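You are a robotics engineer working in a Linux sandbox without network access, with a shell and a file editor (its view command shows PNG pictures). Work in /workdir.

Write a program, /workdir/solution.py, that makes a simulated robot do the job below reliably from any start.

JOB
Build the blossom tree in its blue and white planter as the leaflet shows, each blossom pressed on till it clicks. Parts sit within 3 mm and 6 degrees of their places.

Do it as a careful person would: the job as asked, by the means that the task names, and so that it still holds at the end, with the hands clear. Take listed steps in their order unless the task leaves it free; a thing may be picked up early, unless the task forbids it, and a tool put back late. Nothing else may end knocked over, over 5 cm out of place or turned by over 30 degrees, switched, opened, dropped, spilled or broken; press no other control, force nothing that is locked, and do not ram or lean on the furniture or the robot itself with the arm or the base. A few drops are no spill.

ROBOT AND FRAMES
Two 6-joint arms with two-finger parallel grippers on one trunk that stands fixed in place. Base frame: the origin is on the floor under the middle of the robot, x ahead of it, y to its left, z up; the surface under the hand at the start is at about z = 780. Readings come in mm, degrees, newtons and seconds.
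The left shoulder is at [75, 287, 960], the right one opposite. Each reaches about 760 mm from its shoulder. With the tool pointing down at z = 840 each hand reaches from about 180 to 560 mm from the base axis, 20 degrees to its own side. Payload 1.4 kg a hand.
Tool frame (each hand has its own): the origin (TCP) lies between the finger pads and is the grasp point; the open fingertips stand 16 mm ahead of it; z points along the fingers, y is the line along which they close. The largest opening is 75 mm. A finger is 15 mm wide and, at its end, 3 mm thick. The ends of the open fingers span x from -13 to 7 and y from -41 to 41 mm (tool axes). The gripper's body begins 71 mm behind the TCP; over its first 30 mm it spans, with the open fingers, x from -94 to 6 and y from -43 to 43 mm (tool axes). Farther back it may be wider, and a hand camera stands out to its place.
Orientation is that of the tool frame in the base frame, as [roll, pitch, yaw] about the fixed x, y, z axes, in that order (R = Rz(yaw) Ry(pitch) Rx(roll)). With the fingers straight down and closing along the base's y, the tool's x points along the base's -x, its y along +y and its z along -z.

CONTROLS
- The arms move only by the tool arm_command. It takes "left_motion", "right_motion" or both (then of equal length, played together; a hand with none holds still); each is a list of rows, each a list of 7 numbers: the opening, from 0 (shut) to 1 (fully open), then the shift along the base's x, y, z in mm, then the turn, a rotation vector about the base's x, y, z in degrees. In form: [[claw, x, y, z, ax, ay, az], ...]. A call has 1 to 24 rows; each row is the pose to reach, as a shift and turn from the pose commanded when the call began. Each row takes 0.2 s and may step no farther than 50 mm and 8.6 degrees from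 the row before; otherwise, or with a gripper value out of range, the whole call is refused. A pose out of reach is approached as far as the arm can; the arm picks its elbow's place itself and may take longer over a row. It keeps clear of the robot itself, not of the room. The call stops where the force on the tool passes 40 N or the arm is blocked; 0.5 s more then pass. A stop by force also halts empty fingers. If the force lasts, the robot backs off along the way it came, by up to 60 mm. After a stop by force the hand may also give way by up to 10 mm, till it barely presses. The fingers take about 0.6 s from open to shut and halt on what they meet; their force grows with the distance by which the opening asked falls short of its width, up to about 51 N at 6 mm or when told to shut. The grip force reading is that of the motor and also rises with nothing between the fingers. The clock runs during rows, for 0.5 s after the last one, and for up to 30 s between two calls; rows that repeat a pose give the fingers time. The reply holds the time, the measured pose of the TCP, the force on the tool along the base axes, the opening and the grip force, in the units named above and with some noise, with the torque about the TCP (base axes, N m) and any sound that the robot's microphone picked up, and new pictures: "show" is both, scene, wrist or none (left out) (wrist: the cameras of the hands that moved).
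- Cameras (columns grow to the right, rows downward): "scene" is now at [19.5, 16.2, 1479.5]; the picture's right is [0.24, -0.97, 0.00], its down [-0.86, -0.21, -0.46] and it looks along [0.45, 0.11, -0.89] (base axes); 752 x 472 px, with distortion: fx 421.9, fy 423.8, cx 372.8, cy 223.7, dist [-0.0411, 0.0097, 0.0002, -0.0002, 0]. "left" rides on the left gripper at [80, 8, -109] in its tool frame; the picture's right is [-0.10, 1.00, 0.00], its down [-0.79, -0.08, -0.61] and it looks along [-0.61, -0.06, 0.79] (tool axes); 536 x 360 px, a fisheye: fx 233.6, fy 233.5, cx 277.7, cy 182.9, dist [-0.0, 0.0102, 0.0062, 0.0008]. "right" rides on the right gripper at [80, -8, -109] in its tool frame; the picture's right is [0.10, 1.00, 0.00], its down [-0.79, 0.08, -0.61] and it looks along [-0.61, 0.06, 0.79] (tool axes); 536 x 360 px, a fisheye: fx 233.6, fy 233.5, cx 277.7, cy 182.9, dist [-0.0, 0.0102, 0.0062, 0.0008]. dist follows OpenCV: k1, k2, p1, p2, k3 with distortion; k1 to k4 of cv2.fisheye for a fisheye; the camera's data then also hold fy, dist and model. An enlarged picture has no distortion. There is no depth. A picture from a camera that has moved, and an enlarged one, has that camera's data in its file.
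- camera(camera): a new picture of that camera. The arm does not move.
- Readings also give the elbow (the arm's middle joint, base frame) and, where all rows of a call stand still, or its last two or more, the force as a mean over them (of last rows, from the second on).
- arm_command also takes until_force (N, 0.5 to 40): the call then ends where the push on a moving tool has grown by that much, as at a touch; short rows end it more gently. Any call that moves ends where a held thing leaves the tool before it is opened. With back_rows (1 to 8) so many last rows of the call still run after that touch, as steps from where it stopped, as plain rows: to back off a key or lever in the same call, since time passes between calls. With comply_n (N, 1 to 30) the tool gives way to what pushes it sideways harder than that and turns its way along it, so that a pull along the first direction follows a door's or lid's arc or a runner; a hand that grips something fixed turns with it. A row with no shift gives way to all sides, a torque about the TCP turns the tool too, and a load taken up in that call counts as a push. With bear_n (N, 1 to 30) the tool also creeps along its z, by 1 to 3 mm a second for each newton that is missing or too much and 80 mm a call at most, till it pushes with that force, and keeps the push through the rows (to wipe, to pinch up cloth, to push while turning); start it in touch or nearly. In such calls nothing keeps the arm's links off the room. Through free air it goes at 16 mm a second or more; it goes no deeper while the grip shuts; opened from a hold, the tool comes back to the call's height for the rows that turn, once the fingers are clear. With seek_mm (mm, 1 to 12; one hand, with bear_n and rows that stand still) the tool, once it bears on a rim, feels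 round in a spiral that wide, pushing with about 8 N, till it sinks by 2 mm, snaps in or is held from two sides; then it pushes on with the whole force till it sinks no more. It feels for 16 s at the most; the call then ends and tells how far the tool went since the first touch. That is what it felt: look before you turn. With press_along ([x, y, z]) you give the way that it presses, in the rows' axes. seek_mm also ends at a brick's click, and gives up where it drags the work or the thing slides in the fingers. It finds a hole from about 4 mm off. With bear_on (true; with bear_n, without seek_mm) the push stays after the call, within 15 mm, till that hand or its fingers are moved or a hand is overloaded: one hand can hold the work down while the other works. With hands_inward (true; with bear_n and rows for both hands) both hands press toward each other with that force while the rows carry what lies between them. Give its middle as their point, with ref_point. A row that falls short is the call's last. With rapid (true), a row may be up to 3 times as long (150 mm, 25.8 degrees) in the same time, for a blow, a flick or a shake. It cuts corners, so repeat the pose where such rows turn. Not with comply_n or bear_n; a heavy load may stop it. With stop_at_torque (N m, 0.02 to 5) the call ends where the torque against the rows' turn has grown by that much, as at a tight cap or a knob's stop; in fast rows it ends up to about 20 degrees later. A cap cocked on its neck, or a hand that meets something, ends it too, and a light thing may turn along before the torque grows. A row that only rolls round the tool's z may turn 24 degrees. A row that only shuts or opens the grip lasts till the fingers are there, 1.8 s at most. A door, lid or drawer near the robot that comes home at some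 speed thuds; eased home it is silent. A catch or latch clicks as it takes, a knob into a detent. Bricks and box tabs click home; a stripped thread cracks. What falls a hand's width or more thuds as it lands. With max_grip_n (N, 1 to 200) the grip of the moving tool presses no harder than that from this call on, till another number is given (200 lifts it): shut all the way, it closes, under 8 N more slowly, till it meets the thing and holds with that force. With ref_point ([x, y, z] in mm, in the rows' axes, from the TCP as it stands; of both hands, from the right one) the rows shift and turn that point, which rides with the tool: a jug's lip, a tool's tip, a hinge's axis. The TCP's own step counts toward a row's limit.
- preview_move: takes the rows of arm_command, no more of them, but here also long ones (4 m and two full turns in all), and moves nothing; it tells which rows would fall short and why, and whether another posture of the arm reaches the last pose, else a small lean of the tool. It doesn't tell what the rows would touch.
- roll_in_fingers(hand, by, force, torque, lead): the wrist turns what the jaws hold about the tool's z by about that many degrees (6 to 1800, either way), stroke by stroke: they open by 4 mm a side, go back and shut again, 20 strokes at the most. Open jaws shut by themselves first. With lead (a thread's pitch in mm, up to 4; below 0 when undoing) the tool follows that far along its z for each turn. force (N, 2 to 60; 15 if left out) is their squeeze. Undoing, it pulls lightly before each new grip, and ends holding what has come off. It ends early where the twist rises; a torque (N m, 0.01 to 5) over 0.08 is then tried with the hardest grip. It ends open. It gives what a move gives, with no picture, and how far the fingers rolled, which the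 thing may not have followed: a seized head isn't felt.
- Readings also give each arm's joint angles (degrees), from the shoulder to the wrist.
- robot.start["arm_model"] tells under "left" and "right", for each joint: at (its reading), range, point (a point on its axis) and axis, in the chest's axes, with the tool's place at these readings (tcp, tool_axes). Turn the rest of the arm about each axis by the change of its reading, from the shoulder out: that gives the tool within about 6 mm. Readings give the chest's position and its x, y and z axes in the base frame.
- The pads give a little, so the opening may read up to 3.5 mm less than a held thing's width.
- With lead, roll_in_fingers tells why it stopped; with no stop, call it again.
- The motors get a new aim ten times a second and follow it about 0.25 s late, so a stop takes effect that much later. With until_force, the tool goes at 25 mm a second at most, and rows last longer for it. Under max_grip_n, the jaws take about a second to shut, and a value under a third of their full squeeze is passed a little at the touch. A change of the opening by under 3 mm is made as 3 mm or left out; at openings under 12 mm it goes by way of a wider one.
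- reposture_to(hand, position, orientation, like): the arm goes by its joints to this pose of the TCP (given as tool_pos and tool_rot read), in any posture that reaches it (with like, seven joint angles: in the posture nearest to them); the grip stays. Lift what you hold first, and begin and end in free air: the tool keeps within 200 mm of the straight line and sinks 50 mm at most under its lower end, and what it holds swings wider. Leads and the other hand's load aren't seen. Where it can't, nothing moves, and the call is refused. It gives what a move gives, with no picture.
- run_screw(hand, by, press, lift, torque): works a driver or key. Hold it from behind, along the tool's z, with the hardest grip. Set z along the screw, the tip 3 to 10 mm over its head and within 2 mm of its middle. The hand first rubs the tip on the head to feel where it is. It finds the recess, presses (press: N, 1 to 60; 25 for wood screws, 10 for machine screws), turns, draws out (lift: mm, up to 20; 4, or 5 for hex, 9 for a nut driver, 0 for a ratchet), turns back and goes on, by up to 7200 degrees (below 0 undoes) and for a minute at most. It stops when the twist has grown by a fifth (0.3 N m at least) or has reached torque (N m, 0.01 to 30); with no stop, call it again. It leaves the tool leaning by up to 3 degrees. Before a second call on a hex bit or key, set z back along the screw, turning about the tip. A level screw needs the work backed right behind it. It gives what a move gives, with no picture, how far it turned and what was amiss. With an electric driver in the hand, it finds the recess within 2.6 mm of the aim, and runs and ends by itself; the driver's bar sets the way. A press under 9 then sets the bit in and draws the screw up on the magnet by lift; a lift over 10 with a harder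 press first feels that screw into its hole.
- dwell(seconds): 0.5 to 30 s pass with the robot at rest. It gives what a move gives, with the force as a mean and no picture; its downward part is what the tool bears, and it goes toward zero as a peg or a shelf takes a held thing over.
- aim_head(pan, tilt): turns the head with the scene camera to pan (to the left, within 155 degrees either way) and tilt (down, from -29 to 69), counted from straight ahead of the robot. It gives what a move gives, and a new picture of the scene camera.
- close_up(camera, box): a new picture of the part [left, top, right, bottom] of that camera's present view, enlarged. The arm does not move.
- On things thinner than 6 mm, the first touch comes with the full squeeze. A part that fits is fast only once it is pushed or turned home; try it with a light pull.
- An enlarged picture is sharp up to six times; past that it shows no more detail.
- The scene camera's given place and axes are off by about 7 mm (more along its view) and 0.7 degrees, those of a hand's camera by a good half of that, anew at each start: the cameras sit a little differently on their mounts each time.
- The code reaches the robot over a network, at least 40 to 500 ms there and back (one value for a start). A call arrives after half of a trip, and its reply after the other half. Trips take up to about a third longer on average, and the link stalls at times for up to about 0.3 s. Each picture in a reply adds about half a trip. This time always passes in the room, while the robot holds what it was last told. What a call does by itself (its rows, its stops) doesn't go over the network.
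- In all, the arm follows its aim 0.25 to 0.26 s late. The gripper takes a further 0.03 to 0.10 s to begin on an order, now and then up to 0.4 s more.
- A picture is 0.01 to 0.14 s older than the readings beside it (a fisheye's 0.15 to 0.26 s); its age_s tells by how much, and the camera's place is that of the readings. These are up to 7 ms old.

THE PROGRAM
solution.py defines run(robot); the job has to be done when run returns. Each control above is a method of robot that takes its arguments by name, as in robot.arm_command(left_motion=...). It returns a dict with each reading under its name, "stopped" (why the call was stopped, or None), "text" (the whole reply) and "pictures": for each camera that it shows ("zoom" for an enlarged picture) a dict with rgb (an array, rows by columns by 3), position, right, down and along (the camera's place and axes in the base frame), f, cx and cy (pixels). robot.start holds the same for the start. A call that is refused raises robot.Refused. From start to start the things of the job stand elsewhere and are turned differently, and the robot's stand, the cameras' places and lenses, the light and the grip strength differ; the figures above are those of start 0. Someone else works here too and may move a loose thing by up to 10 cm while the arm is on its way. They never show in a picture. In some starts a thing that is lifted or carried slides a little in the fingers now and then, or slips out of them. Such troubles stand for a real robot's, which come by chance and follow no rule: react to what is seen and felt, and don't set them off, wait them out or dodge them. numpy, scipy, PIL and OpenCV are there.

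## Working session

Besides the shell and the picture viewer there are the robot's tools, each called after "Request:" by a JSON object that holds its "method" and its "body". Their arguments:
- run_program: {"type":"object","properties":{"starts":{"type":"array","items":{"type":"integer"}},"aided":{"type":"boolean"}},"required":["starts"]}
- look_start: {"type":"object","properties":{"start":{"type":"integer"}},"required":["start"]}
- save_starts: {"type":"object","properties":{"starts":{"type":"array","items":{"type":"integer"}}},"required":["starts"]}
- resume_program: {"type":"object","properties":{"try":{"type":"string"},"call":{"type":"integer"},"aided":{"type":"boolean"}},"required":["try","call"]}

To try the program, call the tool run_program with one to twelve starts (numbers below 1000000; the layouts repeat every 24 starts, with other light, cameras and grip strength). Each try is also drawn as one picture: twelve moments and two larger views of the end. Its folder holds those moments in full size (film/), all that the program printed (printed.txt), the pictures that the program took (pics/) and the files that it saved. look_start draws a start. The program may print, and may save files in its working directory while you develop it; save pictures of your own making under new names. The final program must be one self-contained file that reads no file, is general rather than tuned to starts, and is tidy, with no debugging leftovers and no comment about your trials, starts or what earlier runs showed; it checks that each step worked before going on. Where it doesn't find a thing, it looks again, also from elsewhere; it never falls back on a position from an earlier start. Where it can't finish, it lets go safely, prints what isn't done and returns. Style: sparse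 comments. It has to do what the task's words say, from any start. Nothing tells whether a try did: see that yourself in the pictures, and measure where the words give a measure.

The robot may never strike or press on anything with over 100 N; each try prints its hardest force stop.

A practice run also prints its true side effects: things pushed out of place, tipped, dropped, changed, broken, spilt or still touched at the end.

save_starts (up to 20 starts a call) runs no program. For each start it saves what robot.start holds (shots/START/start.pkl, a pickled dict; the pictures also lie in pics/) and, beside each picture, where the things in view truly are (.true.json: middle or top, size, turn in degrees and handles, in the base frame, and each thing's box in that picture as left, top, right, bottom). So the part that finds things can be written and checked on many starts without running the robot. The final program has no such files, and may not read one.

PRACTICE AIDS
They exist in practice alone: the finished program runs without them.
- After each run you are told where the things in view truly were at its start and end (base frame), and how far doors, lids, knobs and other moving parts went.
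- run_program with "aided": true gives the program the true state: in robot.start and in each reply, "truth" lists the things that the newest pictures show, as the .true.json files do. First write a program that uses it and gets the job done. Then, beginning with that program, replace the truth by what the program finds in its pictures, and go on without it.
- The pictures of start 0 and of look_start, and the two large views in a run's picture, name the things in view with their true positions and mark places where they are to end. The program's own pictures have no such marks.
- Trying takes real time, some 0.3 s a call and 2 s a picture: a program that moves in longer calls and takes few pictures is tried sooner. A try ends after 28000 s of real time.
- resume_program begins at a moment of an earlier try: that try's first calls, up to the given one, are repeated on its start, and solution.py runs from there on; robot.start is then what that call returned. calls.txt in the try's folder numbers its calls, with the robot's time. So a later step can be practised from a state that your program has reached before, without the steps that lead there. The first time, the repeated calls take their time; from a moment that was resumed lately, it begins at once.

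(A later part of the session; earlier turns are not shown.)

```bash
cd /workdir/dev; cat src/g_plan*
```

```text
# ---------------------------------------------------------------- choosing grips and ways

HOVER = 65.0
RETREAT = 36.0
LIFT = 18.0
GAPE = 16.0
CLUTTER = TABLE + 80
EYE = vec(80, 0, -109)


class Grip:
    """A tool pose in a part's frame, the part's width there, a cost and the opening with which the jaws come and go."""

    def __init__(self, pose, width, cost, gape=GAPE):
        self.pose, self.width, self.cost, self.opening = pose, width, cost, width + gape


def gripper_points(opening):
    return np.vstack([FINGERS[0].skin + Y * opening / 2, FINGERS[1].skin - Y * opening / 2, PALM.skin])


def grips_across(point, axis, width, spins, tilts, cost=0.0, depth=6.0, gape=GAPE):
    """Grips whose jaws close square to the axis; at tilt 0 the fingers point against it."""
    axis = unit(vec(*axis))
    grips = []
    for closing in about(axis, spins) @ square_to(axis):
        for pointing in about(closing, tilts) @ -axis:
            pose = frame(np.stack([np.cross(closing, pointing), closing, pointing], 1), point)
            grips.append(Grip(pose @ shift(2, 0, -depth), width, cost, gape))
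    return grips


def grips_on_limb(nodes, index, part, spins, tilts, cost=0.0):
    a, b = np.array(nodes[index]), np.array(nodes[index + 1])
    node = a + part * (b - a)
    return grips_across(node[:3], (b - a)[:3], 2 * node[3], spins, tilts, cost)


def grips_when_lying(shape):
    """Grips with level jaws on each limb, for each way in which the part may lie on the table."""
    stub = [(0, 0, 2, 7.5), (0, 0, 16, 7)]
    limbs = {TRUNK: [STEM, TRUNK_TWIG, *TRUNK_ARMS, [(0, 0, -26, 7), (0, 0, -6, 7)]],
             LONG: [LONG_LIMB, LONG_TWIG, stub], SHORT: [SHORT_LIMB, SHORT_TWIG, stub],
             ENVELOPE: [[(0, 0, 36, 14), (0, 0, 56, 14)], [(-9, 0, 28, 28), (9, 0, 28, 28)]]}
    grips = []
    for rest, nodes in itertools.product(ways_to_lie(shape), limbs.get(shape, [])):
        for a, b in zip(np.array(nodes), np.array(nodes)[1:]):
            node, along = (a + b) / 2, rest[:3, :3] @ unit((b - a)[:3])
            point = apply(rest, node[:3])
            flat = frame(about(UP, angle_about(UP, square_to(UP), np.cross(along, UP))), point)
            for tilt in np.arange(-60, 61, 7.5) if abs(along[2]) < 0.75 else ():
                depth = np.clip(17.5 - (point[2] - 2.5) / np.cos(np.radians(tilt)), 6, 15.5)
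                for grip in grips_across((0, 0, 0), UP, 2 * node[3], [0, 180], [tilt], 1 + depth / 10, depth):
                    grip.pose = inv(rest) @ flat @ grip.pose
                    grips.append(grip)
    return grips


def in_sight(shape, grip):
    """The area of the gripped part that the hand's camera sees past the fingers."""
    points = apply(inv(grip.pose), shape.skin[::1 + len(shape.skin) // 250])
    fingers = [Body(shift(0, side * grip.width / 2, 0), shape=finger) for side, finger in zip((1, -1), FINGERS)]
    rays = unit(points[unhidden(EYE, points, fingers)] - EYE)
    return len(np.unique(np.floor(rays * 25) @ (1, 100, 10000)))


@functools.cache
def grips_of(shape):
    """The grips on a part in which the jaws touch nothing else of it."""
    round_about, steep, square = np.arange(0, 360, 15), np.arange(-70, 71, 10), np.r_[-140:-39:10, 40:141:10]
    if shape is PLATE:
        grips = grips_across(STONE + 24 * UP, UP, 28, round_about, steep)
    elif shape is TRUNK:
        grips = [grip for index, part, cost in ((1, 0.6, 0), (2, 0.5, 0), (2, 0.75, 0), (3, 0.6, 0.1), (4, 0.45, 0.3))
                 for grip in grips_on_limb(STEM, index, part, round_about, np.arange(-90, 91, 10), cost)]
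        grips += [grip for at in SOCKETS for grip in grips_across(at - 7 * UP, UP, 15.2, [0, 90, 180, 270], steep, 1.0)]
    elif shape is ENVELOPE:
        fine = np.arange(-70, 71, 5)
        grips = (grips_across((0, 0, 48), UP, 5, [90, 270], steep, depth=9)
                 + grips_across((0, 0, 49), UP, 28, [0, 180], fine, 0.1, depth=9)
                 + grips_across((0, 0, 49), UP, 28, [0, 180], fine, 0.6, depth=11, gape=8))
        grips += [grip for x in (-8, 8) for grip in grips_across((x, 0, 50), UP, 5, [90, 270], fine, 0.5, depth=10, gape=8)]
    elif shape is BLOSSOM:
        spins, tilts = np.arange(0, 360, 36), np.arange(-97.5, 98, 7.5)
        grips = (grips_across((0, 0, 15.5), UP, 31, spins, tilts, depth=9)
                 + grips_across((0, 0, 15.5), UP, 32, spins + 18, tilts[1::2], 0.4, depth=9)
                 + grips_across((0, 0, 3.5), -UP, 12.2, spins, np.arange(-45, 46, 7.5), 0.5, depth=11.5))
    else:
        places = ([(LONG_LIMB, 0, 0.4, 1.5), (LONG_LIMB, 1, 0.5, 2.2), (LONG_LIMB, 1, 0.9, 1.0)] if shape is LONG else
                  [(SHORT_LIMB, 0, 0.7, 1.5), (SHORT_LIMB, 1, 0.2, 2.2), (SHORT_TWIG, 1, 0.2, 0.8)])
        knob = (LONG_PINS if shape is LONG else SHORT_PINS)[1] - 1.5 * UP
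        grips = (grips_across((0, 0, 9), UP, 14.5, round_about, steep, depth=10)
                 + grips_across(knob, UP, 10.4, round_about, steep, 0.4, depth=9))
        grips += [grip for nodes, index, part, cost in places for grip in grips_on_limb(nodes, index, part, round_about, square, cost)]
    way_in = np.array([backed(np.eye(4), distance) for distance in (0, 10, 20, 35)])
    grips = [g for g in grips + grips_when_lying(shape) if PALM.distance(apply(inv(g.pose), shape.skin), 5) > 1
             and shape.distance(apply(g.pose, gripper_points(g.width + 6)), 5) > 1
             and shape.distance(apply(g.pose @ way_in, gripper_points(g.opening)).reshape(-1, 3), 5) > 3]
    areas = np.array([in_sight(shape, grip) for grip in grips])
    for grip, share in zip(grips, areas / np.percentile(areas, 90)):
        grip.cost += 1.5 * ramp(share, 0.55, 0.2)
    return grips


def rough_grips(part):
    """Grips from any side on a blossom on the table, in which it may turn."""
    if part.shape is not BLOSSOM:
        return []
    grips = grips_across(part.middle, UP, 33, np.arange(0, 360, 15), np.arange(-60, 61, 10), depth=8)
    return [Grip(inv(part.pose) @ backed(grip.pose @ frame(about(X, lean)), abs(lean) / 3), 33, 2 + abs(lean) / 10, gape)
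            for grip in grips for lean, gape in ((0, GAPE), (0, 9), (-17, 9), (17, 9))]


def pinches(branch, pin):
    """Grips, in the branch's frame, with one jaw on a blossom and the other under the twig that bears it."""
    grips = []
    for R in (spin(np.arange(0, 360, 15))[:, None, None, :3, :3] @ about(X, [-12, 0, 12])[:, None]
              @ about(X, 90) @ about(UP, [0, 180])).reshape(-1, 3, 3):
        lean = np.degrees(np.arcsin(abs(R[2, 2])))
        for under in (10, 12, 14, 17, 20):
            pose, width = frame(R, pin + (22 - under) / 2 * UP) @ shift(2, 0, -10), 22 + under
            if branch.distance(apply(pose, gripper_points(width + 2)), 1) > 0:
                grips.append(Grip(pose, width, (under - 10) / 10 + lean / 30))
                break
    return grips


def strain(hand, poses, lean=0):
    """How awkward it is to hold the tool at these poses; inf where it cannot be done within the lean."""
    q = hand.exact_posture(poses)
    eased = q - np.clip(hand.overbent(q), -lean, lean)[..., None] * PITCH
    room = hand.arm.room(q)
    sight = np.degrees(np.arcsin(rotate(poses[..., :3, :3], unit(hand.camera.nominal[:3, 3]))[..., 2]))
    cost = (ramp(room, 20, 5) + 3 * ramp(room, 5, -10) + 1.5 * ramp(q[..., 2], 48, 21) + ramp(sight, 30, 0)
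            + ramp(sight, 32, 100) + ((q[..., 4] - 90) / 70) ** 2 + (q[..., 5] / 200) ** 2)
    return np.where(hand.arm.room(eased) > np.where(lean, 2.5, 5), cost, np.inf)


def over_table(poses, openings):
    """Whether the gripper's corners clear the table at these poses."""
    rises = poses[..., 2, :]
    corners = [(x, openings / 2 + y, z, 0) for x, y, z in ((-1.9, 0, 16), (3.4, 0, 16), (-6, 1, 13), (7, 1, 13), (-18, 3, 0))]
    return np.all([rises[..., 3] + rises[..., 0] * x - np.abs(rises[..., 1]) * y + rises[..., 2] * z > TABLE + margin
                   for x, y, z, margin in corners + [(-94, 46, -61, 18), (98, 21, -101, 18)]], 0)


def off_robot(points):
    """The least distance from the points to the deck that carries the arms, and to the shoulders on it."""
    x, y, z = points.reshape(-1, 3).T
    deck = np.hypot(np.maximum(x - 155, 0), np.maximum(z - 885, 0))
    shoulder = norm(np.c_[x - 75, np.abs(y) - 287, np.maximum(z - 1000, 0)]) - 60
    return min(deck.min(), shoulder.min())


def backed(pose, distance):
    return pose @ shift(0, 0, -distance)


class Seat(Body):
    """A pose on a base part, or on the table, where a part may be put, and how much less good it is than the best."""

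    def __init__(self, base, local, cost=0.0):
        super().__init__(local, base)
        self.cost = cost


class Plan:
    def __init__(self, hand, grip, seat, cost):
        self.hand, self.grip, self.seat, self.cost = hand, grip, seat, cost


def cheapest_chain(cost, extra, goals, legs):
    """The least total and the (place, hold) pairs of a chain of shared holds from place 0 to one of the last places."""
    final = np.arange(len(cost)) >= len(cost) - goals
    togo, layers = np.where(final, extra, np.inf), []
    for _ in range(legs):
        layers.append(cost + togo[:, None])
        togo = extra + np.where(final, 0, (cost + layers[-1].min(0)).min(1))
        total, togo[0] = togo[0], np.inf
    place, chain = 0, []
    while np.isfinite(total) and not final[place]:
        onward = layers.pop()
        hold = (cost[place] + onward.min(0)).argmin()
        chain += [(place, hold), (onward[:, hold].argmin(), hold)]
        place = chain[-1][0]
    return total, chain


def sidestep(hand, q, length, freedom, chance):
    """A posture about length mm from this one: upward, and with more freedom backward and sideways too."""
    if chance.random() > 0.6 * freedom:
        return q + length / 5 * (vec(0, -1, 0.2, 0.4, 0, 0) + chance.normal(0, 0.4 * freedom, 6))
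    pose = hand.reached(q)
    way = chance.random(3) @ (UP, -pose[:3, 2], -X) + chance.normal(0, 0.3, 3)
    return hand.posture(moved(pose, length * unit(way)))


def shortened(way, clear):
    """The way, without its start and the postures that can be skipped."""
    if len(way) < 2:
        return []
    skip = next((i for i in range(len(way) - 1, 1, -1) if clear(way[0], way[i])), 1)
    return [way[skip]] + shortened(way[skip:], clear)


class Planner:
    def __init__(self, rig):
        self.rig, self.failures, self.leeway, self.edge = rig, [], 0, 500.0

    def note_table(self, thing):
        """The table reaches at least as near to the robot as a thing that rests on it."""
        points = apply(thing.pose, thing.shape.points)
        self.edge = points[points[:, 2] < TABLE + BOARD_TOP + 3, 0].min(initial=self.edge)

    def obstacles(self, *without):
        """The known things, but for those that ride on the given ones, and whatever may stand behind them all."""
        things = self.rig.things
        far = max((apply(t.pose, t.shape.points)[:, 0].max() for t in things if t.parent is None and t.shape is not STAND), default=600)
        return [t for t in things if not any(map(t.rides_on, without))] + [Body(shift(far + 8 + self.leeway, 0, TABLE), shape=BACKDROP)]

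    def dislike(self, hand, poses):
        """A cost for tool poses near those at which this hand has failed before."""
        offs = [(poses - pose)[..., :3, :] / (0.7, 0.7, 0.7, 15) for failed, pose in self.failures if failed is hand]
        return sum(1.2 * np.exp(-np.square(off).sum((-1, -2))) for off in offs)

    def swept(self, hand, q, opening, load=()):
        """Points of the gripper and of its load at each posture."""
        points = [apply(inv(hand.pose) @ thing.pose, thing.shape.skin) for thing in load]
        return apply(hand.reached(q), np.vstack(points + [gripper_points(opening)]))

    def clearance(self, hand, q, points, obstacles, far):
        links, far = hand.arm.links(q), min(far, off_robot(points) - 12)
        limbs = [apply(links[:, i + 1], body.shape.skin).reshape(-1, 3) for i, body in enumerate(hand.limbs)]
        points = np.vstack([points.reshape(-1, 3)] + limbs)
        for body in obstacles:
            far += body.shape.margin
            near = points[norm(points - body.middle) < body.shape.radius + max(far, 0)]
            far = body.shape.distance(apply(inv(body.pose), near), far) - body.shape.margin
        return far

    def crowding(self, hand, pose, lift, opening, obstacles):
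        """How tight it is for the gripper to come to the pose and to rise from it; inf where it would touch."""
        q = hand.posture(np.array([pose, backed(pose, 15), backed(pose, RETREAT), moved(pose, lift * UP)]))
        points = self.swept(hand, q, opening)
        fingers, palm = points[..., :-len(PALM.skin), 2].min(), points[..., -len(PALM.skin):, 2].min()
        if fingers < TABLE or palm < TABLE + 18:
            return np.inf
        free = self.clearance(hand, q, points, obstacles, 14)
        if free < 0:
            return np.inf
        return (1.5 * ramp(free, 14, 2) ** 2 + 4 * ramp(free, 2, 0) + 0.4 * ramp(palm, CLUTTER, TABLE + 18)
                + ramp(fingers, TABLE + 3, TABLE))

    def awkwardness(self, hand, grips, seats, lift, slant=np.zeros(3)):
        """For each seat and grip, what it costs the arm to work there; jaws should close along a slanted push."""
        at = np.array([seat.pose for seat in seats])[:, None] @ np.array([grip.pose for grip in grips])
        cost = np.full(at.shape[:2], np.inf)
        place, hold = np.nonzero(over_table(at, np.array([grip.opening for grip in grips])))
        at, loose = at[place, hold], np.array([seat.parent is None for seat in seats])[place]
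        if len(at):
            dislike = self.dislike(hand, at)
            cost[place, hold] = (0.5 * strain(hand, at, 5 * loose) + 0.4 * strain(hand, moved(at, lift * UP), 15 * loose)
                                 + 0.1 * strain(hand, backed(at, RETREAT), 18) + np.where(loose & (dislike > 2), np.inf, dislike)
                                 + 4 * ~loose * norm(np.cross(at[:, :3, 1], slant)))
        return cost + [grip.cost / 2 for grip in grips]

    def choose(self, part, goals, stops=(), slant=np.zeros(3)):
        """The first leg of the best way to bring the part to one of the goals, if need be by way of stops, or None."""
        rig, lift = self.rig, DEPTH[part.shape] + LIFT
        others = self.obstacles(part)
        riders = [thing for thing in rig.things if thing.rides_on(part) and thing is not part]
        stops = [seat for seat in stops if self.has_room(part, seat, others)]
        seats = [Seat(None, part.pose), *stops, *goals]
        places, holds, cost = np.array([seat.pose for seat in seats]), [], []
        for hand in rig.hands:
            grips = grips_of(part.shape) + [Grip(inv(part.local), hand.width, 0, hand.gape)] * (hand.held is part)
            holds += [(hand, grip) for grip in grips]
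            cost.append(self.awkwardness(hand, grips, seats, lift, slant))
            if isinstance(part.parent, Tool):
                cost[-1][0] = np.inf
                cost[-1][0, -1] = 0 if hand.held is part else np.inf
        cost, extra = np.hstack(cost), np.array([seat.cost for seat in seats])
        shared = np.isfinite(cost).sum(0) > 1
        cost, holds = cost[:, shared], list(itertools.compress(holds, shared))
        checked = cost == 0
        for _ in range(4000 if holds else 0):
            total, chain = cheapest_chain(cost, extra, len(goals), 4 if stops else 1)
            if not chain:
                break
            for place, hold in chain:
                if not checked[place, hold]:
                    hand, grip = holds[hold]
                    near = others + riders if place == 0 else others
                    cost[place, hold] += self.crowding(hand, places[place] @ grip.pose, lift, grip.opening, near)
                    checked[place, hold] = True
                    break
            else:
                return Plan(*holds[chain[0][1]], seats[chain[1][0]], total)
        return None

    def cheapest(self, options, seat, lift, obstacles):
        """The best of the options (cost, hand, grip in the seat's frame) that leave the gripper room, or None."""
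        plan = None
        for cost, hand, grip in sorted(options, key=lambda option: option[0]):
            best = plan.cost if plan else np.inf
            if cost < best:
                cost += self.crowding(hand, seat.pose @ grip.pose, lift, grip.opening, obstacles)
            if cost < best:
                plan = Plan(hand, grip, seat, cost)
        return plan

    def pick(self, part, grips, lift):
        """The best way to take a part from the table, whatever is to follow, or None."""
        seat = Seat(None, part.pose)
        options = [(cost, hand, grip) for hand in self.rig.hands
                   for cost, grip in zip(self.awkwardness(hand, grips, [seat], lift)[0], grips)]
        return self.cheapest(options, seat, lift, self.obstacles(part))

    def ease(self, part):
        plan = self.pick(part, grips_of(part.shape), DEPTH[part.shape] + LIFT)
        return plan.cost if plan else np.inf

    def has_room(self, part, seat, others):
        points = apply(seat.pose, part.shape.skin)
        if seat.parent:
            points = points[points[:, 2] > seat.pose[2, 3] + DEPTH[part.shape] + 4]
        elif min(points[:, 0].min() + 5, points[:, 0].mean() - 35) < self.edge:
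            return False
        need = 4 if seat.parent else 15
        return all(other.shape.distance(apply(inv(other.pose), points), need) >= need for other in others)

    def pinch(self, branch, pin):
        """The best way to squeeze a blossom onto this pin of a branch, or None."""
        options = []
        for grip, hand in itertools.product(pinches(branch.shape, pin), self.rig.hands):
            pose = branch.pose @ grip.pose
            cost = strain(hand, pose) + 0.1 * strain(hand, backed(pose, RETREAT), 18) + self.dislike(hand, pose)
            options.append((grip.cost + cost, hand, grip))
        return self.cheapest(options, Seat(branch, np.eye(4)), 0, self.obstacles())

    def insight(self, eye, hand, seat):
        """How much a camera at eye adds to the hand's own, for setting what it holds into the seat."""
        part, base, place = hand.held, seat.parent, seat.pose[:3, 3]
        scene = hand.bodies + [thing for thing in self.rig.things if thing not in (part, base) and thing.shape is not PLATE]
        rim = apply(base.pose, base.shape.skin)
        rim = rim[(norm(rim - place) < 1.5 * part.shape.radius) & (rim[:, 2] > place[2] - 25)]
        seen = [share_seen(eye, points[::1 + len(points) // 50], scene) for points in (apply(part.pose, part.shape.skin), rim)]
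        return min(seen) * norm(np.cross(unit(eye - place), unit(hand.camera.pose[:3, 3] - place)))

    def viewpoints(self, hand, seat):
        """Postures, the best first, in which the other hand sees more than the head of this hand's work at the seat."""
        spotter, place = self.rig.other(hand), seat.pose[:3, 3] + 15 * UP
        R = (about(UP, np.arange(0, 360, 20))[:, None, None] @ about(Y, np.arange(100, 171, 14))[:, None]
             @ about(UP, np.arange(0, 360, 45))).reshape(-1, 3, 3)
        poses = np.vstack([frame(R, place - R @ (20, 0, distance)) for distance in (150, 220)])
        poses = poses[spotter.arm.room(spotter.exact_posture(poses)) > 8]
        eyes = (poses @ spotter.camera.local)[:, :3, 3]
        poses, eyes = poses[eyes[:, 2] > place[2] + 45], eyes[eyes[:, 2] > place[2] + 45]
        gain = np.array([self.insight(eye, hand, seat) for eye in eyes]) - norm(eyes - place) / 1500
        least = self.insight(self.rig.head.pose[:3, 3], hand, seat)
        obstacles = self.obstacles() + hand.bodies
        for need, i in itertools.product((50, 28), np.argsort(-gain)[:(gain > least).sum()]):
            q = spotter.posture(poses[i:i + 1])
            points = self.swept(spotter, q, spotter.width)
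            if points[..., 2].min() > CLUTTER and self.clearance(spotter, q, points, obstacles, need) >= need:
                yield q[0]

    def vantages(self, place):
        """Hands and postures whose cameras look down on the place from different sides."""
        for yaw in (90, -90, 45, -45, 135, -135, 0):
            pose = frame(about(UP, yaw) @ about(Y, 180), (*place, TABLE)) @ shift(110, 0, -210)
            hand = min(self.rig.hands, key=lambda hand: strain(hand, pose))
            if strain(hand, pose) < np.inf and self.crowding(hand, pose, 0, hand.width, self.obstacles()) < 0.1:
                yield hand, hand.posture(pose)

    def room_around(self, hand, q):
        """The gap between the hand in this posture, with its load, and the table or the nearest thing."""
        load = [thing for thing in self.rig.things if thing.rides_on(hand.tool)]
        points = self.swept(hand, q[None], max(hand.width, hand.opening), load)
        return self.clearance(hand, q[None], points, self.obstacles(hand.tool), min(50, points[..., 2].min() - TABLE))

    def route(self, hand, goal):
        """Postures that lead to the goal, clear of the known things and above the unknown ones."""
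        if not np.isfinite(goal).all():
            raise Trouble(f'the {hand.side} arm cannot reach that far')
        load = [thing for thing in self.rig.things if thing.rides_on(hand.tool)]
        obstacles = self.obstacles(hand.tool) + self.rig.other(hand).bodies
        opening = max(hand.width, hand.opening)
        ends = np.array([hand.q, goal])
        places = hand.reached(ends)[:, :3, 3]
        tight = np.array([self.clearance(hand, q[None], self.swept(hand, q[None], opening, load), obstacles, 25) for q in ends])
        tight = np.minimum(0.6 * tight, tight - 1)

        def clear(a, b):
            q = np.linspace(a, b, int(np.abs(b - a).max() / 2.5) + 3)[1:]
            away = norm(hand.reached(q)[:, None, :3, 3] - places)
            need = np.minimum((tight + (0.1 if attempt < 300 else 0.04) * away).min(1), 20)
            points = self.swept(hand, q, opening, load)
            too_low = points[..., 2].min(1) < np.minimum(CLUTTER, TABLE + away.min(1) * 0.8)
            if too_low.any() or hand.arm.outreach(q).min() < min(110, 0.9 * hand.arm.outreach(ends).min()):
                return False
            return all(self.clearance(hand, q[i:i + 3], points[i:i + 3], obstacles, 20) >= need[i:i + 3].min()
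                       for i in sorted(range(0, len(q), 3), key=lambda i: i % 9))

        attempt, chance, trees = 0, np.random.default_rng(len(self.failures)), [[[q]] for q in ends]
        if clear(*ends):
            return [goal]
        for attempt in range(700):
            grown, other = trees[attempt % 2], trees[1 - attempt % 2]
            way = grown[chance.integers(len(grown))]
            q = sidestep(hand, way[-1], 15 * min(1 + attempt / 3, 11) ** chance.random() ** 0.7, min(attempt / 40, 1), chance)
            if hand.arm.room(q) > 0 and hand.reached(q)[0, 3] < places[:, 0].max() + 30 and clear(way[-1], q):
                grown.append(way + [q])
                for rest in sorted(other, key=lambda rest: np.abs(rest[-1] - q).max())[:2] + other[-1:]:
                    if clear(q, rest[-1]):
                        return shortened((grown[-1] + rest[::-1])[::-1 if attempt % 2 else 1], clear)
        raise Trouble(f'there is no free way for the {hand.side} arm')
```

```bash
cd /workdir/dev; sed -n 1,380p src/i_job*
```

```text
# ---------------------------------------------------------------- handling parts

SQUEEZE = 30


def centred(part):
    """The part's pose if it stood straight in its seat, in the middle of its play."""
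    if part.parent is None:
        return part.pose
    pivot = (part.shape.low[2] + DEPTH[part.shape] / 2) * UP
    return part.parent.pose @ frame(about(UP, yaw_of(part.local)), apply(part.local, pivot) - pivot)


def flat_in_jaws(local):
    """The nearest pose in the tool's frame at which two faces of a block lie flat on the pads."""
    normal = local[:3, np.abs(local[1, :3]).argmax()]
    return frame(turn(np.degrees(np.cross(normal, Y)) * np.sign(normal[1])) @ local[:3, :3], local[:3, 3])


class Worker:
    """Takes parts and puts them into seats, checking each move in the pictures."""

    def __init__(self, robot):
        self.rig = Rig(robot)
        self.belief, self.planner, self.finder = self.rig.belief, Planner(self.rig), Finder(self.rig)
        self.lost, self.fast, self.clearings = [], [], []
        self.spotter = self.aimed = None

    def miss(self, *things):
        self.lost += [thing for thing in things if thing not in self.lost + self.fast]

    def note_click(self, part):
        """Puts a click that was heard down to this part."""
        if self.rig.snapped and part.shape is BLOSSOM and part.parent:
            self.fast.append(part)
            self.lost = [thing for thing in self.lost if thing is not part]
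        self.rig.snapped = False

    def travel(self, hand, q):
        self.rig.swing(hand, *self.planner.route(hand, q))

    def park(self, hand):
        if hand is self.spotter:
            self.spotter = None
        if np.abs(hand.q - PARK).max() > 5:
            self.travel(hand, PARK)

    def jolt(self, thing, spread):
        """Allows for the thing having been moved by about the spread, as far as its seat lets it."""
        swing = min(2.0, 70 / thing.shape.radius)
        if thing.parent is None:
            lean = 0.2 if tilt_of(thing.pose) < 3 else 1
            self.belief.loosen(thing, spread * vec(1, 1, 0.2, lean, lean, swing))
        elif isinstance(thing.parent, Tool):
            self.belief.loosen(thing, spread * vec(0.7, 0.7, 0.7, 2, 2, 2))
            if thing.shape is ENVELOPE:
                self.belief.assume(thing, thing.parent, flat_in_jaws(thing.local), [99, 99, 99, 0.4, 99, 0.4])
        else:
            self.belief.loosen(thing, min(spread, 2) * vec(0.3, 0.3, 0.5, 1.3 * swing, 1.3 * swing, swing))
            if thing.root.shape is RACK or spread > 2:
                self.jolt(thing.parent, spread)

    def watch(self, hand, point, radius, *needed, guesses=()):
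        """Looks at what lies around the point. The guesses are other poses that the first needed thing may have."""
        rig = self.rig
        things = [t for t in rig.things if t.slot and norm(t.middle - point) < 1.5 * radius + t.shape.radius]
        spots = np.vstack([apply(t.pose, t.shape.skin[::8]) for t in needed])
        cameras = [hand.camera] + [self.spotter.camera] if self.spotter else [hand.camera]
        if share_seen(rig.head.pose[:3, 3], spots[norm(spots - point) < 45], hand.bodies) > (0.7 if self.spotter else 0.4):
            cameras.append(rig.head)
        views = [view for view in (rig.zoom(camera, point, radius) for camera in cameras) if view]
        for thing in things:
            self.belief.loosen(thing, [0.1] * 6 if thing.parent else [0.1, 0.1, 0.02, 0.02, 0.02, 0.1])
        first = needed[0]
        if first is hand.held:
            guesses = [frame(about(Y, angle), (0, 0, 6)) @ shift(0, 0, -6) @ first.local for angle in (-12, 12, -25, 25, -40, 40)]
        elif first.shape is BLOSSOM and first.parent:
            guesses = [*guesses, *cocked(first.local)]
        saved, best = self.belief.save(), (-9, None, None)
        for spread, penalty, local in [(0, 0, first.local), (1.5, 0.05, first.local), (4, 0.1, first.local)] + [(2, 0.15, g) for g in guesses]:
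            if best[1] and (min(best[1]) > (0.85 if spread < 2 else 0.75) or (spread == 2 and best[1][0] > 0.75)):
                break
            self.belief.restore(saved)
            first.local = local
            for thing in needed:
                self.jolt(thing, spread)
            support = self.belief.fit(views, things + ([] if hand.held else hand.fingers), rig.scene)
            support = [max((value for other, value in support.items() if other is thing
                            or (thing.shape is PLANTER and other.rides_on(thing))), default=0) for thing in needed]
            if views and (nearest := Edges(views[0], first, rig.scene, 1.5)).count > 30 and nearest.support() < 0.2:
                support[0] = 0
            if sum(support) - penalty > best[0]:
                best = sum(support) - penalty, support, self.belief.save()
        self.belief.restore(best[2])
        missing = [thing for thing, support in zip(needed, best[1]) if support < GOOD]
        if missing:
            self.miss(*missing)
            raise Trouble(f'the {missing[0].name} is not where it was expected')

    def reach(self, plan, base, *needed):
        """Brings the open jaws to the plan's grip on the base, looking twice on the way."""
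        rig, hand, part = self.rig, plan.hand, needed[0]

        def grasp(distance=0):
            return backed((centred(base) if base is part else base.pose) @ plan.grip.pose, distance)

        def come(distance):
            rig.approach(hand, grasp(distance), grasp()[:3, 3], -15 * grasp()[:3, 2])
            return apply(inv(grasp(distance)), hand.pose[:3, 3])

        self.park(rig.other(hand))
        self.aimed, hand.opening = (hand, grasp()), min(plan.grip.opening, OPEN)
        q = hand.posture(grasp(HOVER))
        self.travel(hand, q if hand.arm.room(q) > 2 and self.planner.room_around(hand, q) > 8 else hand.posture(grasp(RETREAT)))
        self.watch(hand, part.middle, part.shape.radius + 50, *needed)
        come(24)
        self.watch(hand, part.middle, part.shape.radius + 30, *needed)
        for attempt in range(8):
            miss = come(0)
            say('grasp err', miss)
            if norm(miss * (1, 1, 0.6)) < 1.3 + 0.2 * attempt:
                return
            if attempt and norm(miss) > 8:
                break
        raise Trouble(f'the {hand.side} hand does not get to the {part.name}')

    def grip(self, part, plan, force=SQUEEZE):
        rig, hand = self.rig, plan.hand
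        self.reach(plan, part, part)
        rig.jaws(hand, 0, max_grip_n=force)
        say('width', hand.width, plan.grip.width)
        if not np.clip(plan.grip.width - 5.5, 1, 10) < hand.width < plan.grip.width + 4.5:
            self.jolt(part, 3)
            self.miss(part)
            raise Trouble(f'the {hand.side} hand missed the {part.name}')
        self.belief.attach(part, hand.tool)
        hand.held, hand.gape = part, plan.grip.opening - hand.width
        self.jolt(part, 1.5)

    def take(self, part, plan):
        """Grips and lifts the part, lightly till its peg is out. Where that binds and the base comes along, it is put back."""
        rig, hand, source = self.rig, plan.hand, Seat(part.parent, part.local)
        self.grip(part, plan, 10 if source.parent else SQUEEZE)
        self.watch(hand, part.middle, part.shape.radius + 25, part)
        if source.parent is None and part.shape in (PLATE, BLOSSOM) and part.pose[2, 3] < TABLE + 4:
            self.clearings += [apply(part.pose, (x, 0, 0))[:2] for x in ((0, -50, 50) if part.shape is PLATE else (0,))]
        low, clear = hand.pose, DEPTH[part.shape] + LIFT
        for rise, limit in ((11, 1.15), (clear, 2.3)) if source.parent else ((clear, np.inf),):
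            high = moved(low, rise * UP)
            rig.slide(hand, high, pace=5)
            say('lifted', rise, round(high[2, 3] - hand.pose[2, 3], 1), hand.width, 'burden %.1f' % hand.burden(hand.posture(high), part.pose[:3, 3]))
            if hand.burden(hand.posture(high), part.pose[:3, 3]) > limit:
                rig.slide(hand, low, pace=4)
                if hand.pose[2, 3] < low[2, 3] + 6:
                    self.jolt(source.parent, 4)
                    self.release(hand, source)
                    raise Trouble(f'the {part.name} binds')
                rig.slide(hand, high, pace=5)
        if source.parent:
            rig.jaws(hand, 0, max_grip_n=SQUEEZE)
        self.jolt(part, 1)
        self.watch(hand, part.middle, part.shape.radius + 25, part)

    def release(self, hand, seat):
        rig, part = self.rig, hand.held
        self.belief.attach(part, seat.parent)
        hand.held = None
        self.note_click(part)
        rig.jaws(hand, hand.width + min(hand.gape, GAPE - 2))
        rig.slide(hand, backed(hand.pose, RETREAT))
        for thing in filter(None, (part, seat.parent)):
            self.jolt(thing, 1.5)
        self.watch(hand, part.middle, part.shape.radius + 50, part, guesses=[seat.local])
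        say('left', gap(part.local, seat.local))

    def lay(self, hand, seat):
        """Puts what the hand holds on the table."""
        part = hand.held
        self.aimed = hand, seat.pose @ inv(part.local)
        self.travel(hand, hand.posture(moved(self.aimed[1], LIFT * UP)))
        self.jolt(part, 0.5)
        self.watch(hand, part.middle, part.shape.radius + 25, part)
        self.rig.slide(hand, seat.pose @ inv(part.local), pace=3)
        self.release(hand, seat)

    def post_spotter(self, hand, seat):
        """Has the other hand look on where the head sees too little."""
        other = self.rig.other(hand)
        insight = self.planner.insight(self.rig.head.pose[:3, 3], hand, seat)
        say('head insight', round(insight, 2))
        if insight < 0.5:
            for q in itertools.islice(self.planner.viewpoints(hand, seat), 3):
                with contextlib.suppress(Trouble):
                    self.travel(other, q)
                    self.spotter = other
                    say('spotter', q, round(self.planner.insight(other.camera.pose[:3, 3], hand, seat), 2))
                    return

    def insert(self, hand, seat):
        """Lines the held part up over its seat, dips it in with the shoulder alone and slides it home.

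        Where it meets the rim, it is tried nearer to and farther from the camera, which judges that way worst.
        """
        rig, part, base = self.rig, hand.held, seat.parent
        depth, end = DEPTH[part.shape], part.shape.low * UP
        play, aside = 1.0 if part.shape is BLOSSOM else 0.5, np.zeros(3)

        def above(height):
            return moved(seat.pose, aside + height * seat.pose[:3, 2]) @ inv(part.local)

        def tip():
            return apply(part.pose, end)

        def miss():
            """The tip's place from the middle of the seat's mouth."""
            return apply(inv(seat.pose), tip() - aside) - end - depth * UP

        def arc():
            """The tip's way for a degree of the shoulder."""
            return hand.arm.twists(hand.q, tip())[:3, 1]

        def landing():
            way = seat.pose[:3, :3].T @ arc()
            return (miss() - way * miss()[2] / way[2])[:2]

        def look(spread=0.0):
            self.jolt(part, spread)
            self.jolt(base, spread)
            self.watch(hand, (part.middle + seat.pose[:3, 3]) / 2, max(part.shape.radius + 25, 60), part, base)

        def hover(height):
            rig.approach(hand, moved(above(depth), arc() * height / arc()[2]), tip(), 15 * UP)

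        def dip(by):
            goal = hand.q + SHOULDER * by / -arc()[2]
            rig.follow(hand, np.linspace(hand.q, goal, 6)[1:])

        def line_up():
            for attempt in range(16):
                hover(4.5)
                limit = play + 0.03 * attempt
                a = landing()
                if attempt % 5 == 0 or (norm(landing()) < limit and 1.5 < miss()[2] < 8):
                    look()
                say('hover', a, landing(), miss()[2].round(1))
                if norm(landing()) < 1.25 * limit and 1.5 < miss()[2] < 8:
                    return

        def sink():
            for side in (0, 1, 2, 3):
                if side:
                    rig.push(hand, tip(), about(UP, 120 * side) @ unit(seat.pose[:3, 3] - tip()) * (2, 2, 0) - 2 * UP)
                rig.slide(hand, above(-1), pace=3)
                rig.relax(hand)
                look(0.5)
                say('sunk', gap(part.pose, seat.pose), hand.force)
                if miss()[2] < min(depth / 2, 4.7) - depth:
                    self.belief.assume(part, base, seat.local, [0.8, 0.8, 1, 4, 4, 4])
                    return True
            rig.slide(hand, above(depth + 8), pace=4)
            return False

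        self.aimed = hand, above(0)
        self.travel(hand, hand.posture(above(depth + LIFT)))
        look(0.4)
        self.post_spotter(hand, seat)
        hover(12)
        look()
        for farther in (0, 0, 2, -2, 3.5, -3.5):
            aside = farther * (0.6 if self.spotter else 1) * unit((tip() - hand.camera.pose[:3, 3]) * (1, 1, 0))
            line_up()
            dip(miss()[2] + 6)
            say('PECK', miss(), hand.force)
            if rig.snapped and part.shape is BLOSSOM:
                return
            look(0.5)
            say('seen', miss(), gap(part.pose, seat.pose)[3:])
            if miss()[2] > -2.5:
                dip(-10)
            elif part.shape is BLOSSOM or sink():
                return
            look(0.5)
        raise Trouble(f'the {part.name} does not go into its place')

    def press(self, hand, forces, slant=np.zeros(3)):
        """Pushes the held blossom down, harder each time, till it clicks; a push from the side keeps it over its place."""
        rig, start, counter = self.rig, hand.pose, np.zeros(3)
        for force in forces:
            drift = (hand.pose - start)[:3, 3] * (1, 1, 0)
            if not rig.snapped and norm(drift) < 9:
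                counter = counter - 1.4 * norm(slant) * drift
                rig.push(hand, hand.held.pose[:3, 3], force * (slant - UP) + counter)
                say('press', force, hand.force, (hand.pose - start)[:3, 3], slant)
        if norm((hand.pose - start)[:3, 3]) > 8:
            rig.slide(hand, moved(start, -3 * UP), pace=3)
        rig.relax(hand)

    def pinch(self, blossom, plan):
        """Squeezes the blossom and its twig together, so that the loose branch bears no load."""
        rig, hand, branch = self.rig, plan.hand, blossom.parent
        say('PINCH', hand.side, round(plan.cost, 1), plan.grip.width, plan.grip.pose[:3, 2], plan.grip.pose[:3, 0])
        self.reach(plan, branch, blossom, branch)
        for force in (12, 20, 32):
            if not rig.snapped:
                rig.jaws(hand, 0, max_grip_n=force)
                say('squeezed', force, hand.width, hand.force)
        self.note_click(blossom)
        rig.jaws(hand, plan.grip.opening)
        rig.slide(hand, backed(hand.pose, RETREAT))
        self.jolt(blossom, 1)
        self.jolt(branch, 1)
        self.watch(hand, blossom.middle, 70, blossom, branch)
        say('left', blossom.local[:3, 3], tilt_of(blossom.local))

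    def let_go(self, hand):
        """Opens the hand; its part is taken to be lost somewhere below."""
        part, hand.held = hand.held, None
        self.belief.attach(part, None)
        part.local = moved(part.local, (TABLE - part.middle[2]) * UP)
        self.miss(*(thing for thing in self.rig.things if thing.rides_on(part)))
        self.rig.jaws(hand, hand.width + GAPE)

    def withdraw(self, hand):
        """Gets the hand clear after a trouble, and notes if it has lost what it held."""
        rig, part = self.rig, hand.held
        if np.abs(hand.q - PARK).max() < 5 and not part:
            return
        rig.relax(hand)
        if part:
            rig.jaws(hand, 0)
        if part and hand.width < 1:
            self.let_go(hand)
        elif not part and hand.opening == 0:
            rig.jaws(hand, hand.width + GAPE)
        if self.aimed and self.aimed[0] is hand:
            off = (hand.pose - self.aimed[1])[:3, 3]
            way, length = (UP, DEPTH[part.shape] + LIFT) if hand.held else (-hand.pose[:3, 2], RETREAT)
            if norm(np.cross(off, way)) < 25 and off @ way < length - 5:
                rig.slide(hand, moved(hand.pose, way * (length - max(off @ way, 0))), pace=5)
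        rig.anchor(hand)


# ---------------------------------------------------------------- the job

class Step:
    """One part to be fitted: the parts that would do, their right seats, and seats that allow a new grip."""

    def __init__(self, name, parts, base, at, yaws=(0,), spare=()):
        self.name, self.parts, self.base = name, parts, base
        self.goals = [Seat(base, frame(about(UP, yaw), at)) for yaw in yaws]
        self.stops = [Seat(base, frame(about(UP, yaw), place), STOP_COST) for place in spare for yaw in (0, 90, 180, 270)]
        self.tries, self.part = 0, None

    def holds(self, part, slack=1.0):
        """Whether the part sits in one of the right seats."""
        if part.parent is not self.base:
            return False
        off = np.array([gap(part.local, goal.local) for goal in self.goals])
        turned = tilt_of(part.local) if part.shape is BLOSSOM else norm(off[:, 3:]).min()
        return norm(off[0, :3] * (1, 1, 0.8)) < 2.8 * slack and turned < 7 * slack

    def close(self, part):
        """Notes that the part now rests in the nearest of the right seats."""
        goal = min(self.goals, key=lambda goal: norm(gap(part.local, goal.local)))
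        self.part, part.rest = part, goal.local
        if part.shape is BLOSSOM:
            part.rest = frame(about(UP, yaw_of(part.local)), goal.local[:3, 3])


STOP_COST = 2.0
TRIES = 16


class Job(Worker):
    def __init__(self, robot):
        super().__init__(robot)
        self.planter, self.rack = Body(shape=PLANTER, name='planter'), Body(shape=RACK, name='rack')
        plate, trunk, envelope, long, short = (Body(shape=shape, name=name) for shape, name in (
```

```bash
cd /workdir/dev; sed -n 381,720p src/i_job*
```

```text
            (PLATE, 'moss plate'), (TRUNK, 'trunk'), (ENVELOPE, 'envelope'), (LONG, 'long branch'), (SHORT, 'short branch')))
        self.racked = [trunk, envelope, long, short]
        self.blossoms = [Body(shape=BLOSSOM, name='blossom') for _ in range(6)]
        foot, sockets = HOLE + (SOIL + MOSS + 1.3) * UP, [at + UP for at in SOCKETS]
        self.steps = [
            Step(plate.name, [plate], self.planter, (SOIL + 0.4) * UP),
            Step(trunk.name, [trunk], self.planter, foot, spare=[foot]),
            Step(envelope.name, [envelope], self.planter, SLOT + (SOIL + MOSS - DEPTH[ENVELOPE]) * UP, (0, 180)),
            Step(long.name, [long], trunk, sockets[0], spare=sockets),
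            Step(short.name, [short], trunk, sockets[1], spare=sockets[1:])]
        pins = [(long, LONG_PINS[1]), (short, SHORT_PINS[1]), (long, LONG_PINS[0]), (short, SHORT_PINS[0]),
                (trunk, TRUNK_PINS[0]), (trunk, TRUNK_PINS[1])]
        self.steps += [Step(f'blossom on the {base.name}', self.blossoms, base, at + 0.3 * UP, range(0, 360, 72))
                       for base, at in pins]
        self.stand = Body(shape=STAND, name='leaflet')
        self.miss(self.stand, self.planter, plate, *self.racked, *self.blossoms)

    def wake(self):
        """Parks the hands and checks their cameras against their fingers."""
        for hand in self.rig.hands:
            self.rig.swing(hand, hand.q - (0, 14, 0, 0, 0, 0), PARK)
            self.rig.anchor(hand)
            self.rig.calibrate(hand)

    def rack_seat(self, part):
        return Seat(self.rack, shift(*ON_RACK[part.shape], RACK_TOP))

    def place_rack(self, trunk, camera):
        """The rack, and what else should stand in it, from the trunk that does."""
        pose = frame(about(UP, yaw_of(trunk.pose)), (*trunk.pose[:2, 3], TABLE + RACK_TOP))
        self.finder.settle(self.rack, pose @ inv(self.rack_seat(trunk).local))
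        for part in self.racked:
            self.finder.seat(part, self.rack_seat(part))
        self.rig.things += [thing for thing in [self.rack] + self.racked if thing not in self.rig.things]
        self.found(self.rig.look([camera], apply(self.rack.pose, (10, 0, 60)), 140, self.racked))

    def found(self, support):
        self.lost = [thing for thing in self.lost if support.get(thing, 0) < GOOD]

    def seats_near(self, thing):
        """The seats in which a lost thing may well be."""
        things = self.rig.things
        seats = [seat for step in self.steps if thing in step.parts and not self.occupant(step, thing)
                 for seat in step.goals[:1] + step.stops]
        if thing.shape is BLOSSOM:
            seats += [Seat(seat.parent, local) for seat in seats for local in cocked(seat.local)]
        seats += [self.rack_seat(thing)] if thing in self.racked else []
        return [seat for seat in seats if thing in things and seat.parent in things and norm((seat.pose - thing.pose)[:2, 3]) < 50]

    def sight(self, camera, whole):
        """Looks for the lost things in a camera's view: in the seats near them, then lying anywhere."""
        finder = self.finder
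        for thing in list(self.lost):
            if thing in self.lost and (finder.recognise(thing, self.seats_near(thing), camera) or finder.locate(thing, camera, whole)):
                self.lost.remove(thing)
                if thing.shape in (PLANTER, PLATE, BLOSSOM):
                    self.planner.note_table(thing)
                say('FOUND', thing.name, compare(self.rig, [thing]))
                if thing.shape is TRUNK and self.rack not in self.rig.things and not thing.parent and tilt_of(thing.pose) < 15:
                    self.place_rack(thing, camera)

    def review(self, root):
        """With the hands clear, looks where the planter or the rack is and what is still on it."""
        for hand in self.rig.hands:
            self.park(hand)
        support = self.finder.track(root, self.rig.head)
        self.found(support)
        self.miss(*(thing for thing in support if support[thing] < POOR))
        say('REVIEW', root.name, [t.name for t in self.lost], *[f'\n   {s.part.name} {gap(s.part.local, s.goals[0].local)}' for s in self.steps if s.part])

    def search(self):
        """Finds lost things again: in a hand, moved with their base, or wherever the head can see."""
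        rig = self.rig
        for hand in rig.hands:
            self.park(hand)
        for hand in rig.hands:
            if (part := hand.held) in self.lost:
                try:
                    self.watch(hand, hand.pose[:3, 3], 1.5 * part.shape.radius + 30, part)
                    self.lost.remove(part)
                except Trouble:
                    self.set_down(hand)
                    self.park(hand)
        for root in (self.planter, self.rack):
            if root in rig.things and any(thing.rides_on(root) for thing in self.lost):
                self.review(root)
        for lookout in LOOKOUTS:
            if self.lost:
                self.sight(rig.head, rig.aim_head(*lookout))
        if rig.gaze != LOOKOUTS[0]:
            rig.aim_head(*LOOKOUTS[0])

    def scout(self, thing):
        """Looks with the hands' cameras for what the head does not find."""
        places = [t.middle[:2] for t in (thing, self.planter, self.rack) if t in self.rig.things] + [(420, -200), (420, 200)]
        for place in places:
            for hand, q in itertools.islice(self.planner.vantages(place), 2):
                with contextlib.suppress(Trouble):
                    self.park(self.rig.other(hand))
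                    self.travel(hand, q)
                    self.sight(hand.camera, self.rig.glance(hand.camera))
                if thing not in self.lost:
                    return
        raise Trouble(f'the {thing.name} is nowhere to be seen')

    def occupant(self, step, but=None):
        return next((part for part in step.parts if part not in (but, *self.lost) and step.holds(part, 2.5)), None)

    def done(self, step):
        return step.part in self.fast or step.part not in (None, *self.lost) and step.holds(step.part, 1.7)

    def available(self, step):
        return [part for part in step.parts if part not in self.lost + self.fast]

    def free_places(self):
        """Where things have been taken from the table, and the bare strip from there to the rack."""
        if not self.clearings or self.rack not in self.rig.things:
            return self.clearings
        first, last = self.clearings[0], apply(self.rack.pose, (0, -90, 0))[:2]
        return self.clearings[:5] + [(x, y) for x in np.arange(self.planner.edge + 45, self.planter.middle[0] + 30, 55)
                                     for y in np.arange(max(first[1], self.planter.middle[1] - 30), last[1], 55)]

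    def table_stops(self, part, places):
        rests = [(rest, 0.5) for rest in ways_to_lie(part.shape)[:1 if part.shape is BLOSSOM else 2] if part.shape is not PLATE]
        if part.shape in (PLATE, BLOSSOM):
            rests.append((np.eye(4), 0))
        if part.parent is None and tilt_of(part.pose) > 20:
            rests.append((frame(part.pose[:3, :3], -bottom(part.shape, frame(part.pose[:3, :3])) * UP), 0.5))
        if part.shape is BLOSSOM and tilt_of(part.pose) > 120:
            rests += [(frame(about(Y, -tilt), (0, 0, 17 + fall)), tilt / 30 + fall / 4) for tilt in (80, 95) for fall in (0, 10, 25)]
        return [Seat(None, frame(about(UP, yaw), (*place, TABLE)) @ moved(rest, -apply(rest, part.shape.middle) * (1, 1, 0)), STOP_COST + cost)
                for place in places for rest, cost in rests for yaw in range(0, 360, 30)]

    def candidates(self, step):
        """The parts to go on with: one that is in a hand or on the step's base, else all that are at hand."""
        loose = self.available(step)
        return [part for part in loose if isinstance(part.parent, Tool) or part.parent is step.base] or loose

    def choose(self, step):
        """The part to take for the step and the plan for it, or None."""
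        best, slant = None, self.slant(step)
        for by_stops in (False, True):
            for part in self.candidates(step) if best is None or best[1].cost > 4.5 else ():
                places = self.free_places() + [part.middle[:2]] * (part.parent is None)
                stops = step.stops + self.table_stops(part, places) if by_stops else ()
                plan = self.planner.choose(part, step.goals, stops, slant)
                if plan and (best is None or plan.cost < best[1].cost):
                    best = part, plan
        return best

    def dislodge(self, part):
        """Gets a part that no plan suits to a free place, in any grip. Tells whether there was one."""
        hand = next((hand for hand in self.rig.hands if hand.held is part), None)
        if not hand and part.parent is None and (plan := self.planner.pick(part, grips_of(part.shape) + rough_grips(part), 0)):
            hand = plan.hand
            say('DISLODGE', part.name, part.middle, hand.side, round(plan.cost, 1), plan.grip.width, (part.pose @ plan.grip.pose)[:3, 2])
            self.grip(part, plan)
            self.rig.slide(hand, backed(hand.pose, RETREAT), pace=5)
        if hand:
            self.set_down(hand)
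        return bool(hand)

    def hemmed_in(self):
        """The loose blossoms that will be hard to take once the tree stands."""
        things, ghosts = self.rig.things, {self.planter: self.planter}
        loose = [blossom for blossom in self.blossoms if blossom in things and blossom.parent is None]
        for step in self.steps:
            ghosts[step if len(step.parts) > 1 else step.parts[0]] = Body(step.goals[0].local, ghosts[step.base], step.parts[0].shape)
        self.rig.things = things + list(ghosts.values())
        ease = [self.planner.ease(blossom) for blossom in loose]
        self.rig.things = things
        return [blossom for blossom, cost in zip(loose, ease) if cost > 0.9 and self.planner.ease(blossom) < cost - 0.4]

    def set_down(self, hand):
        """Lets go of what the hand holds, however it lies in the fingers, low over a free place or else where it is."""
        rig, part = self.rig, hand.held
        others = self.planner.obstacles(part)
        hanging = max(16, apply(part.local, part.shape.points)[:, 2].max())
        for place, yaw in itertools.product(self.free_places(), (0, 45, -45, 90, -90)):
            pose = frame(about(UP, yaw) @ about(Y, 180), (*place, TABLE + hanging + 4))
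            if (np.isfinite(strain(hand, pose) + self.planner.crowding(hand, pose, LIFT, hand.width + GAPE, others))
                    and self.planner.has_room(part, Seat(None, pose @ part.local), others)):
                with contextlib.suppress(Trouble):
                    self.park(rig.other(hand))
                    self.travel(hand, hand.posture(moved(pose, LIFT * UP)))
                    break
        for _ in range(8):
            if (room := self.planner.room_around(hand, hand.q)) > 7:
                rig.slide(hand, moved(hand.pose, (4 - room) * UP), pace=4)
        self.let_go(hand)
        rig.slide(hand, backed(hand.pose, RETREAT))

    def put_aside(self, part):
        others = self.planner.obstacles(part)
        places = [seat for seat in self.table_stops(part, self.free_places()) if self.planner.has_room(part, seat, others)]
        plan = places and self.planner.choose(part, places)
        say('ASIDE', part.middle, plan and (plan.hand.side, round(plan.cost, 1)))
        if not plan:
            self.dislodge(part)
            return
        if plan.hand.held is not part:
            self.take(part, plan)
        self.lay(plan.hand, plan.seat)

    def pinch_plan(self, step):
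        if step.base.shape in (LONG, SHORT) and step.tries % 8 < 6:
            return self.planner.pinch(step.base, step.goals[0].local[:3, 3])
        return None

    def slant(self, step):
        """The sideways share of a push on a branch's pin, toward the trunk, so that the tree does not lean away."""
        if step.base.shape not in (LONG, SHORT) or self.pinch_plan(step):
            return np.zeros(3)
        return 0.35 * unit((step.base.parent.pose - step.goals[0].pose)[:3, 3] * (1, 1, 0))

    def press_home(self, hand, step):
        self.press(hand, (6, 10, 15, 21, 28) if step.base.shape is TRUNK else (3, 5, 7, 9, 12, 15, 19), self.slant(step))

    def carry(self, step, part, plan):
        """Takes the part to the step's seat, or to a stop on the way where it can be gripped anew."""
        rig, hand, seat = self.rig, plan.hand, plan.seat
        say('PLAN', part.name, hand.side, round(plan.cost, 1), round(plan.grip.width, 1), plan.grip.pose[:3, 3], plan.grip.pose[:3, 2], 'goal' if seat in step.goals else 'STOP')
        if hand.held is not part:
            self.take(part, plan)
        if seat.parent is None:
            self.lay(hand, seat)
            return
        rig.snapped = False
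        try:
            self.insert(hand, seat)
            if self.pinch_plan(step):
                self.press(hand, [2.5])
            elif part.shape is BLOSSOM:
                self.press_home(hand, step)
        except Trouble:
            if not (rig.snapped and part.shape is BLOSSOM):
                raise
        self.release(hand, seat)

    def bring(self, step):
        """Moves a part for the step, if need be through the space behind the work where other things may stand."""
        for self.planner.leeway in (0, 60):
            if best := self.choose(step):
                self.carry(step, *best)
                return
            if any(map(self.dislodge, self.candidates(step))):
                return
        self.miss(*self.candidates(step))
        raise Trouble(f'there is no way to grip the {step.parts[0].name}')

    def click(self, step, blossom):
        """Presses home a blossom that sits loose on its pin."""
        seat = Seat(step.base, blossom.local)
        if plan := self.pinch_plan(step):
            self.pinch(blossom, plan)
        elif plan := self.planner.choose(blossom, [seat], slant=self.slant(step)):
            self.grip(blossom, plan)
            with contextlib.suppress(Trouble):
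                self.press_home(plan.hand, step)
            self.release(plan.hand, seat)
        if blossom not in self.fast:
            raise Trouble(f'the {step.name} does not click')

    def advance(self, step):
        """Brings the step one move nearer to its end."""
        step.part, self.planner.leeway = None, 0
        begun = any(part.parent is step.base for part in self.available(step))
        held = [hand.held for hand in self.rig.hands if hand.held and (begun or hand.held not in step.parts)]
        part = self.occupant(step)
        if part and part.shape is not BLOSSOM and not step.holds(part):
            self.jolt(part, 2)
            self.review(self.planter)
        if part and part.shape is not BLOSSOM and part not in self.lost and step.holds(part):
            step.close(part)
            if part.shape is TRUNK:
                self.fast.append(self.steps[0].part)
        elif held:
            self.put_aside(held[0])
        elif step.base in self.lost or not (part or self.available(step)):
            self.scout(next((thing for thing in self.lost if thing in (step.base, *step.parts)), step.parts[0]))
        elif part and part.shape is BLOSSOM:
            self.note_click(part)
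            if part not in self.fast:
                self.click(step, part)
            step.close(part)
            self.belief.assume(part, step.base, part.rest, [0.3, 0.3, 0.3, 1, 1, 5])
        else:
            self.bring(step)

    def attempt(self, action, *arguments):
        """Finds what was lost, then acts; after a trouble the hands get clear and will shun that pose."""
        mark(self)
        self.aimed = None
        try:
            if self.lost:
                self.search()
            action(*arguments)
        except Trouble as trouble:
            say('TROUBLE', trouble)
            self.planner.failures += [self.aimed] if self.aimed else []
            for hand in self.rig.hands:
                with contextlib.suppress(Trouble):
                    self.withdraw(hand)

    def undone(self):
        return [step for step in self.steps if not self.done(step)]

    def build(self):
        """Does the first undone step over and over, and reviews the tree whenever it seems complete."""
        while self.undone():
            step = self.undone()[0]
            if step.tries == TRIES:
                return
            if step is self.steps[1] and not step.tries:
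                for blossom in self.hemmed_in():
                    self.attempt(self.put_aside, blossom)
            step.tries += 1
            self.attempt(self.advance, step)
            if not self.undone():
                self.attempt(self.review, self.planter)

    def finish(self):
        """Puts down whatever is still held and parks the hands."""
        for hand in self.rig.hands:
            with contextlib.suppress(Trouble):
                if hand.held:
                    self.set_down(hand)
                self.park(hand)


def run(robot):
    job = Job(robot)
    with contextlib.suppress(Trouble):
        job.wake()
    job.build()
    job.finish()
    undone = [step.name for step in job.undone()]
    print('Not done: ' + ', '.join(undone) if undone else 'The blossom tree is built.')
```

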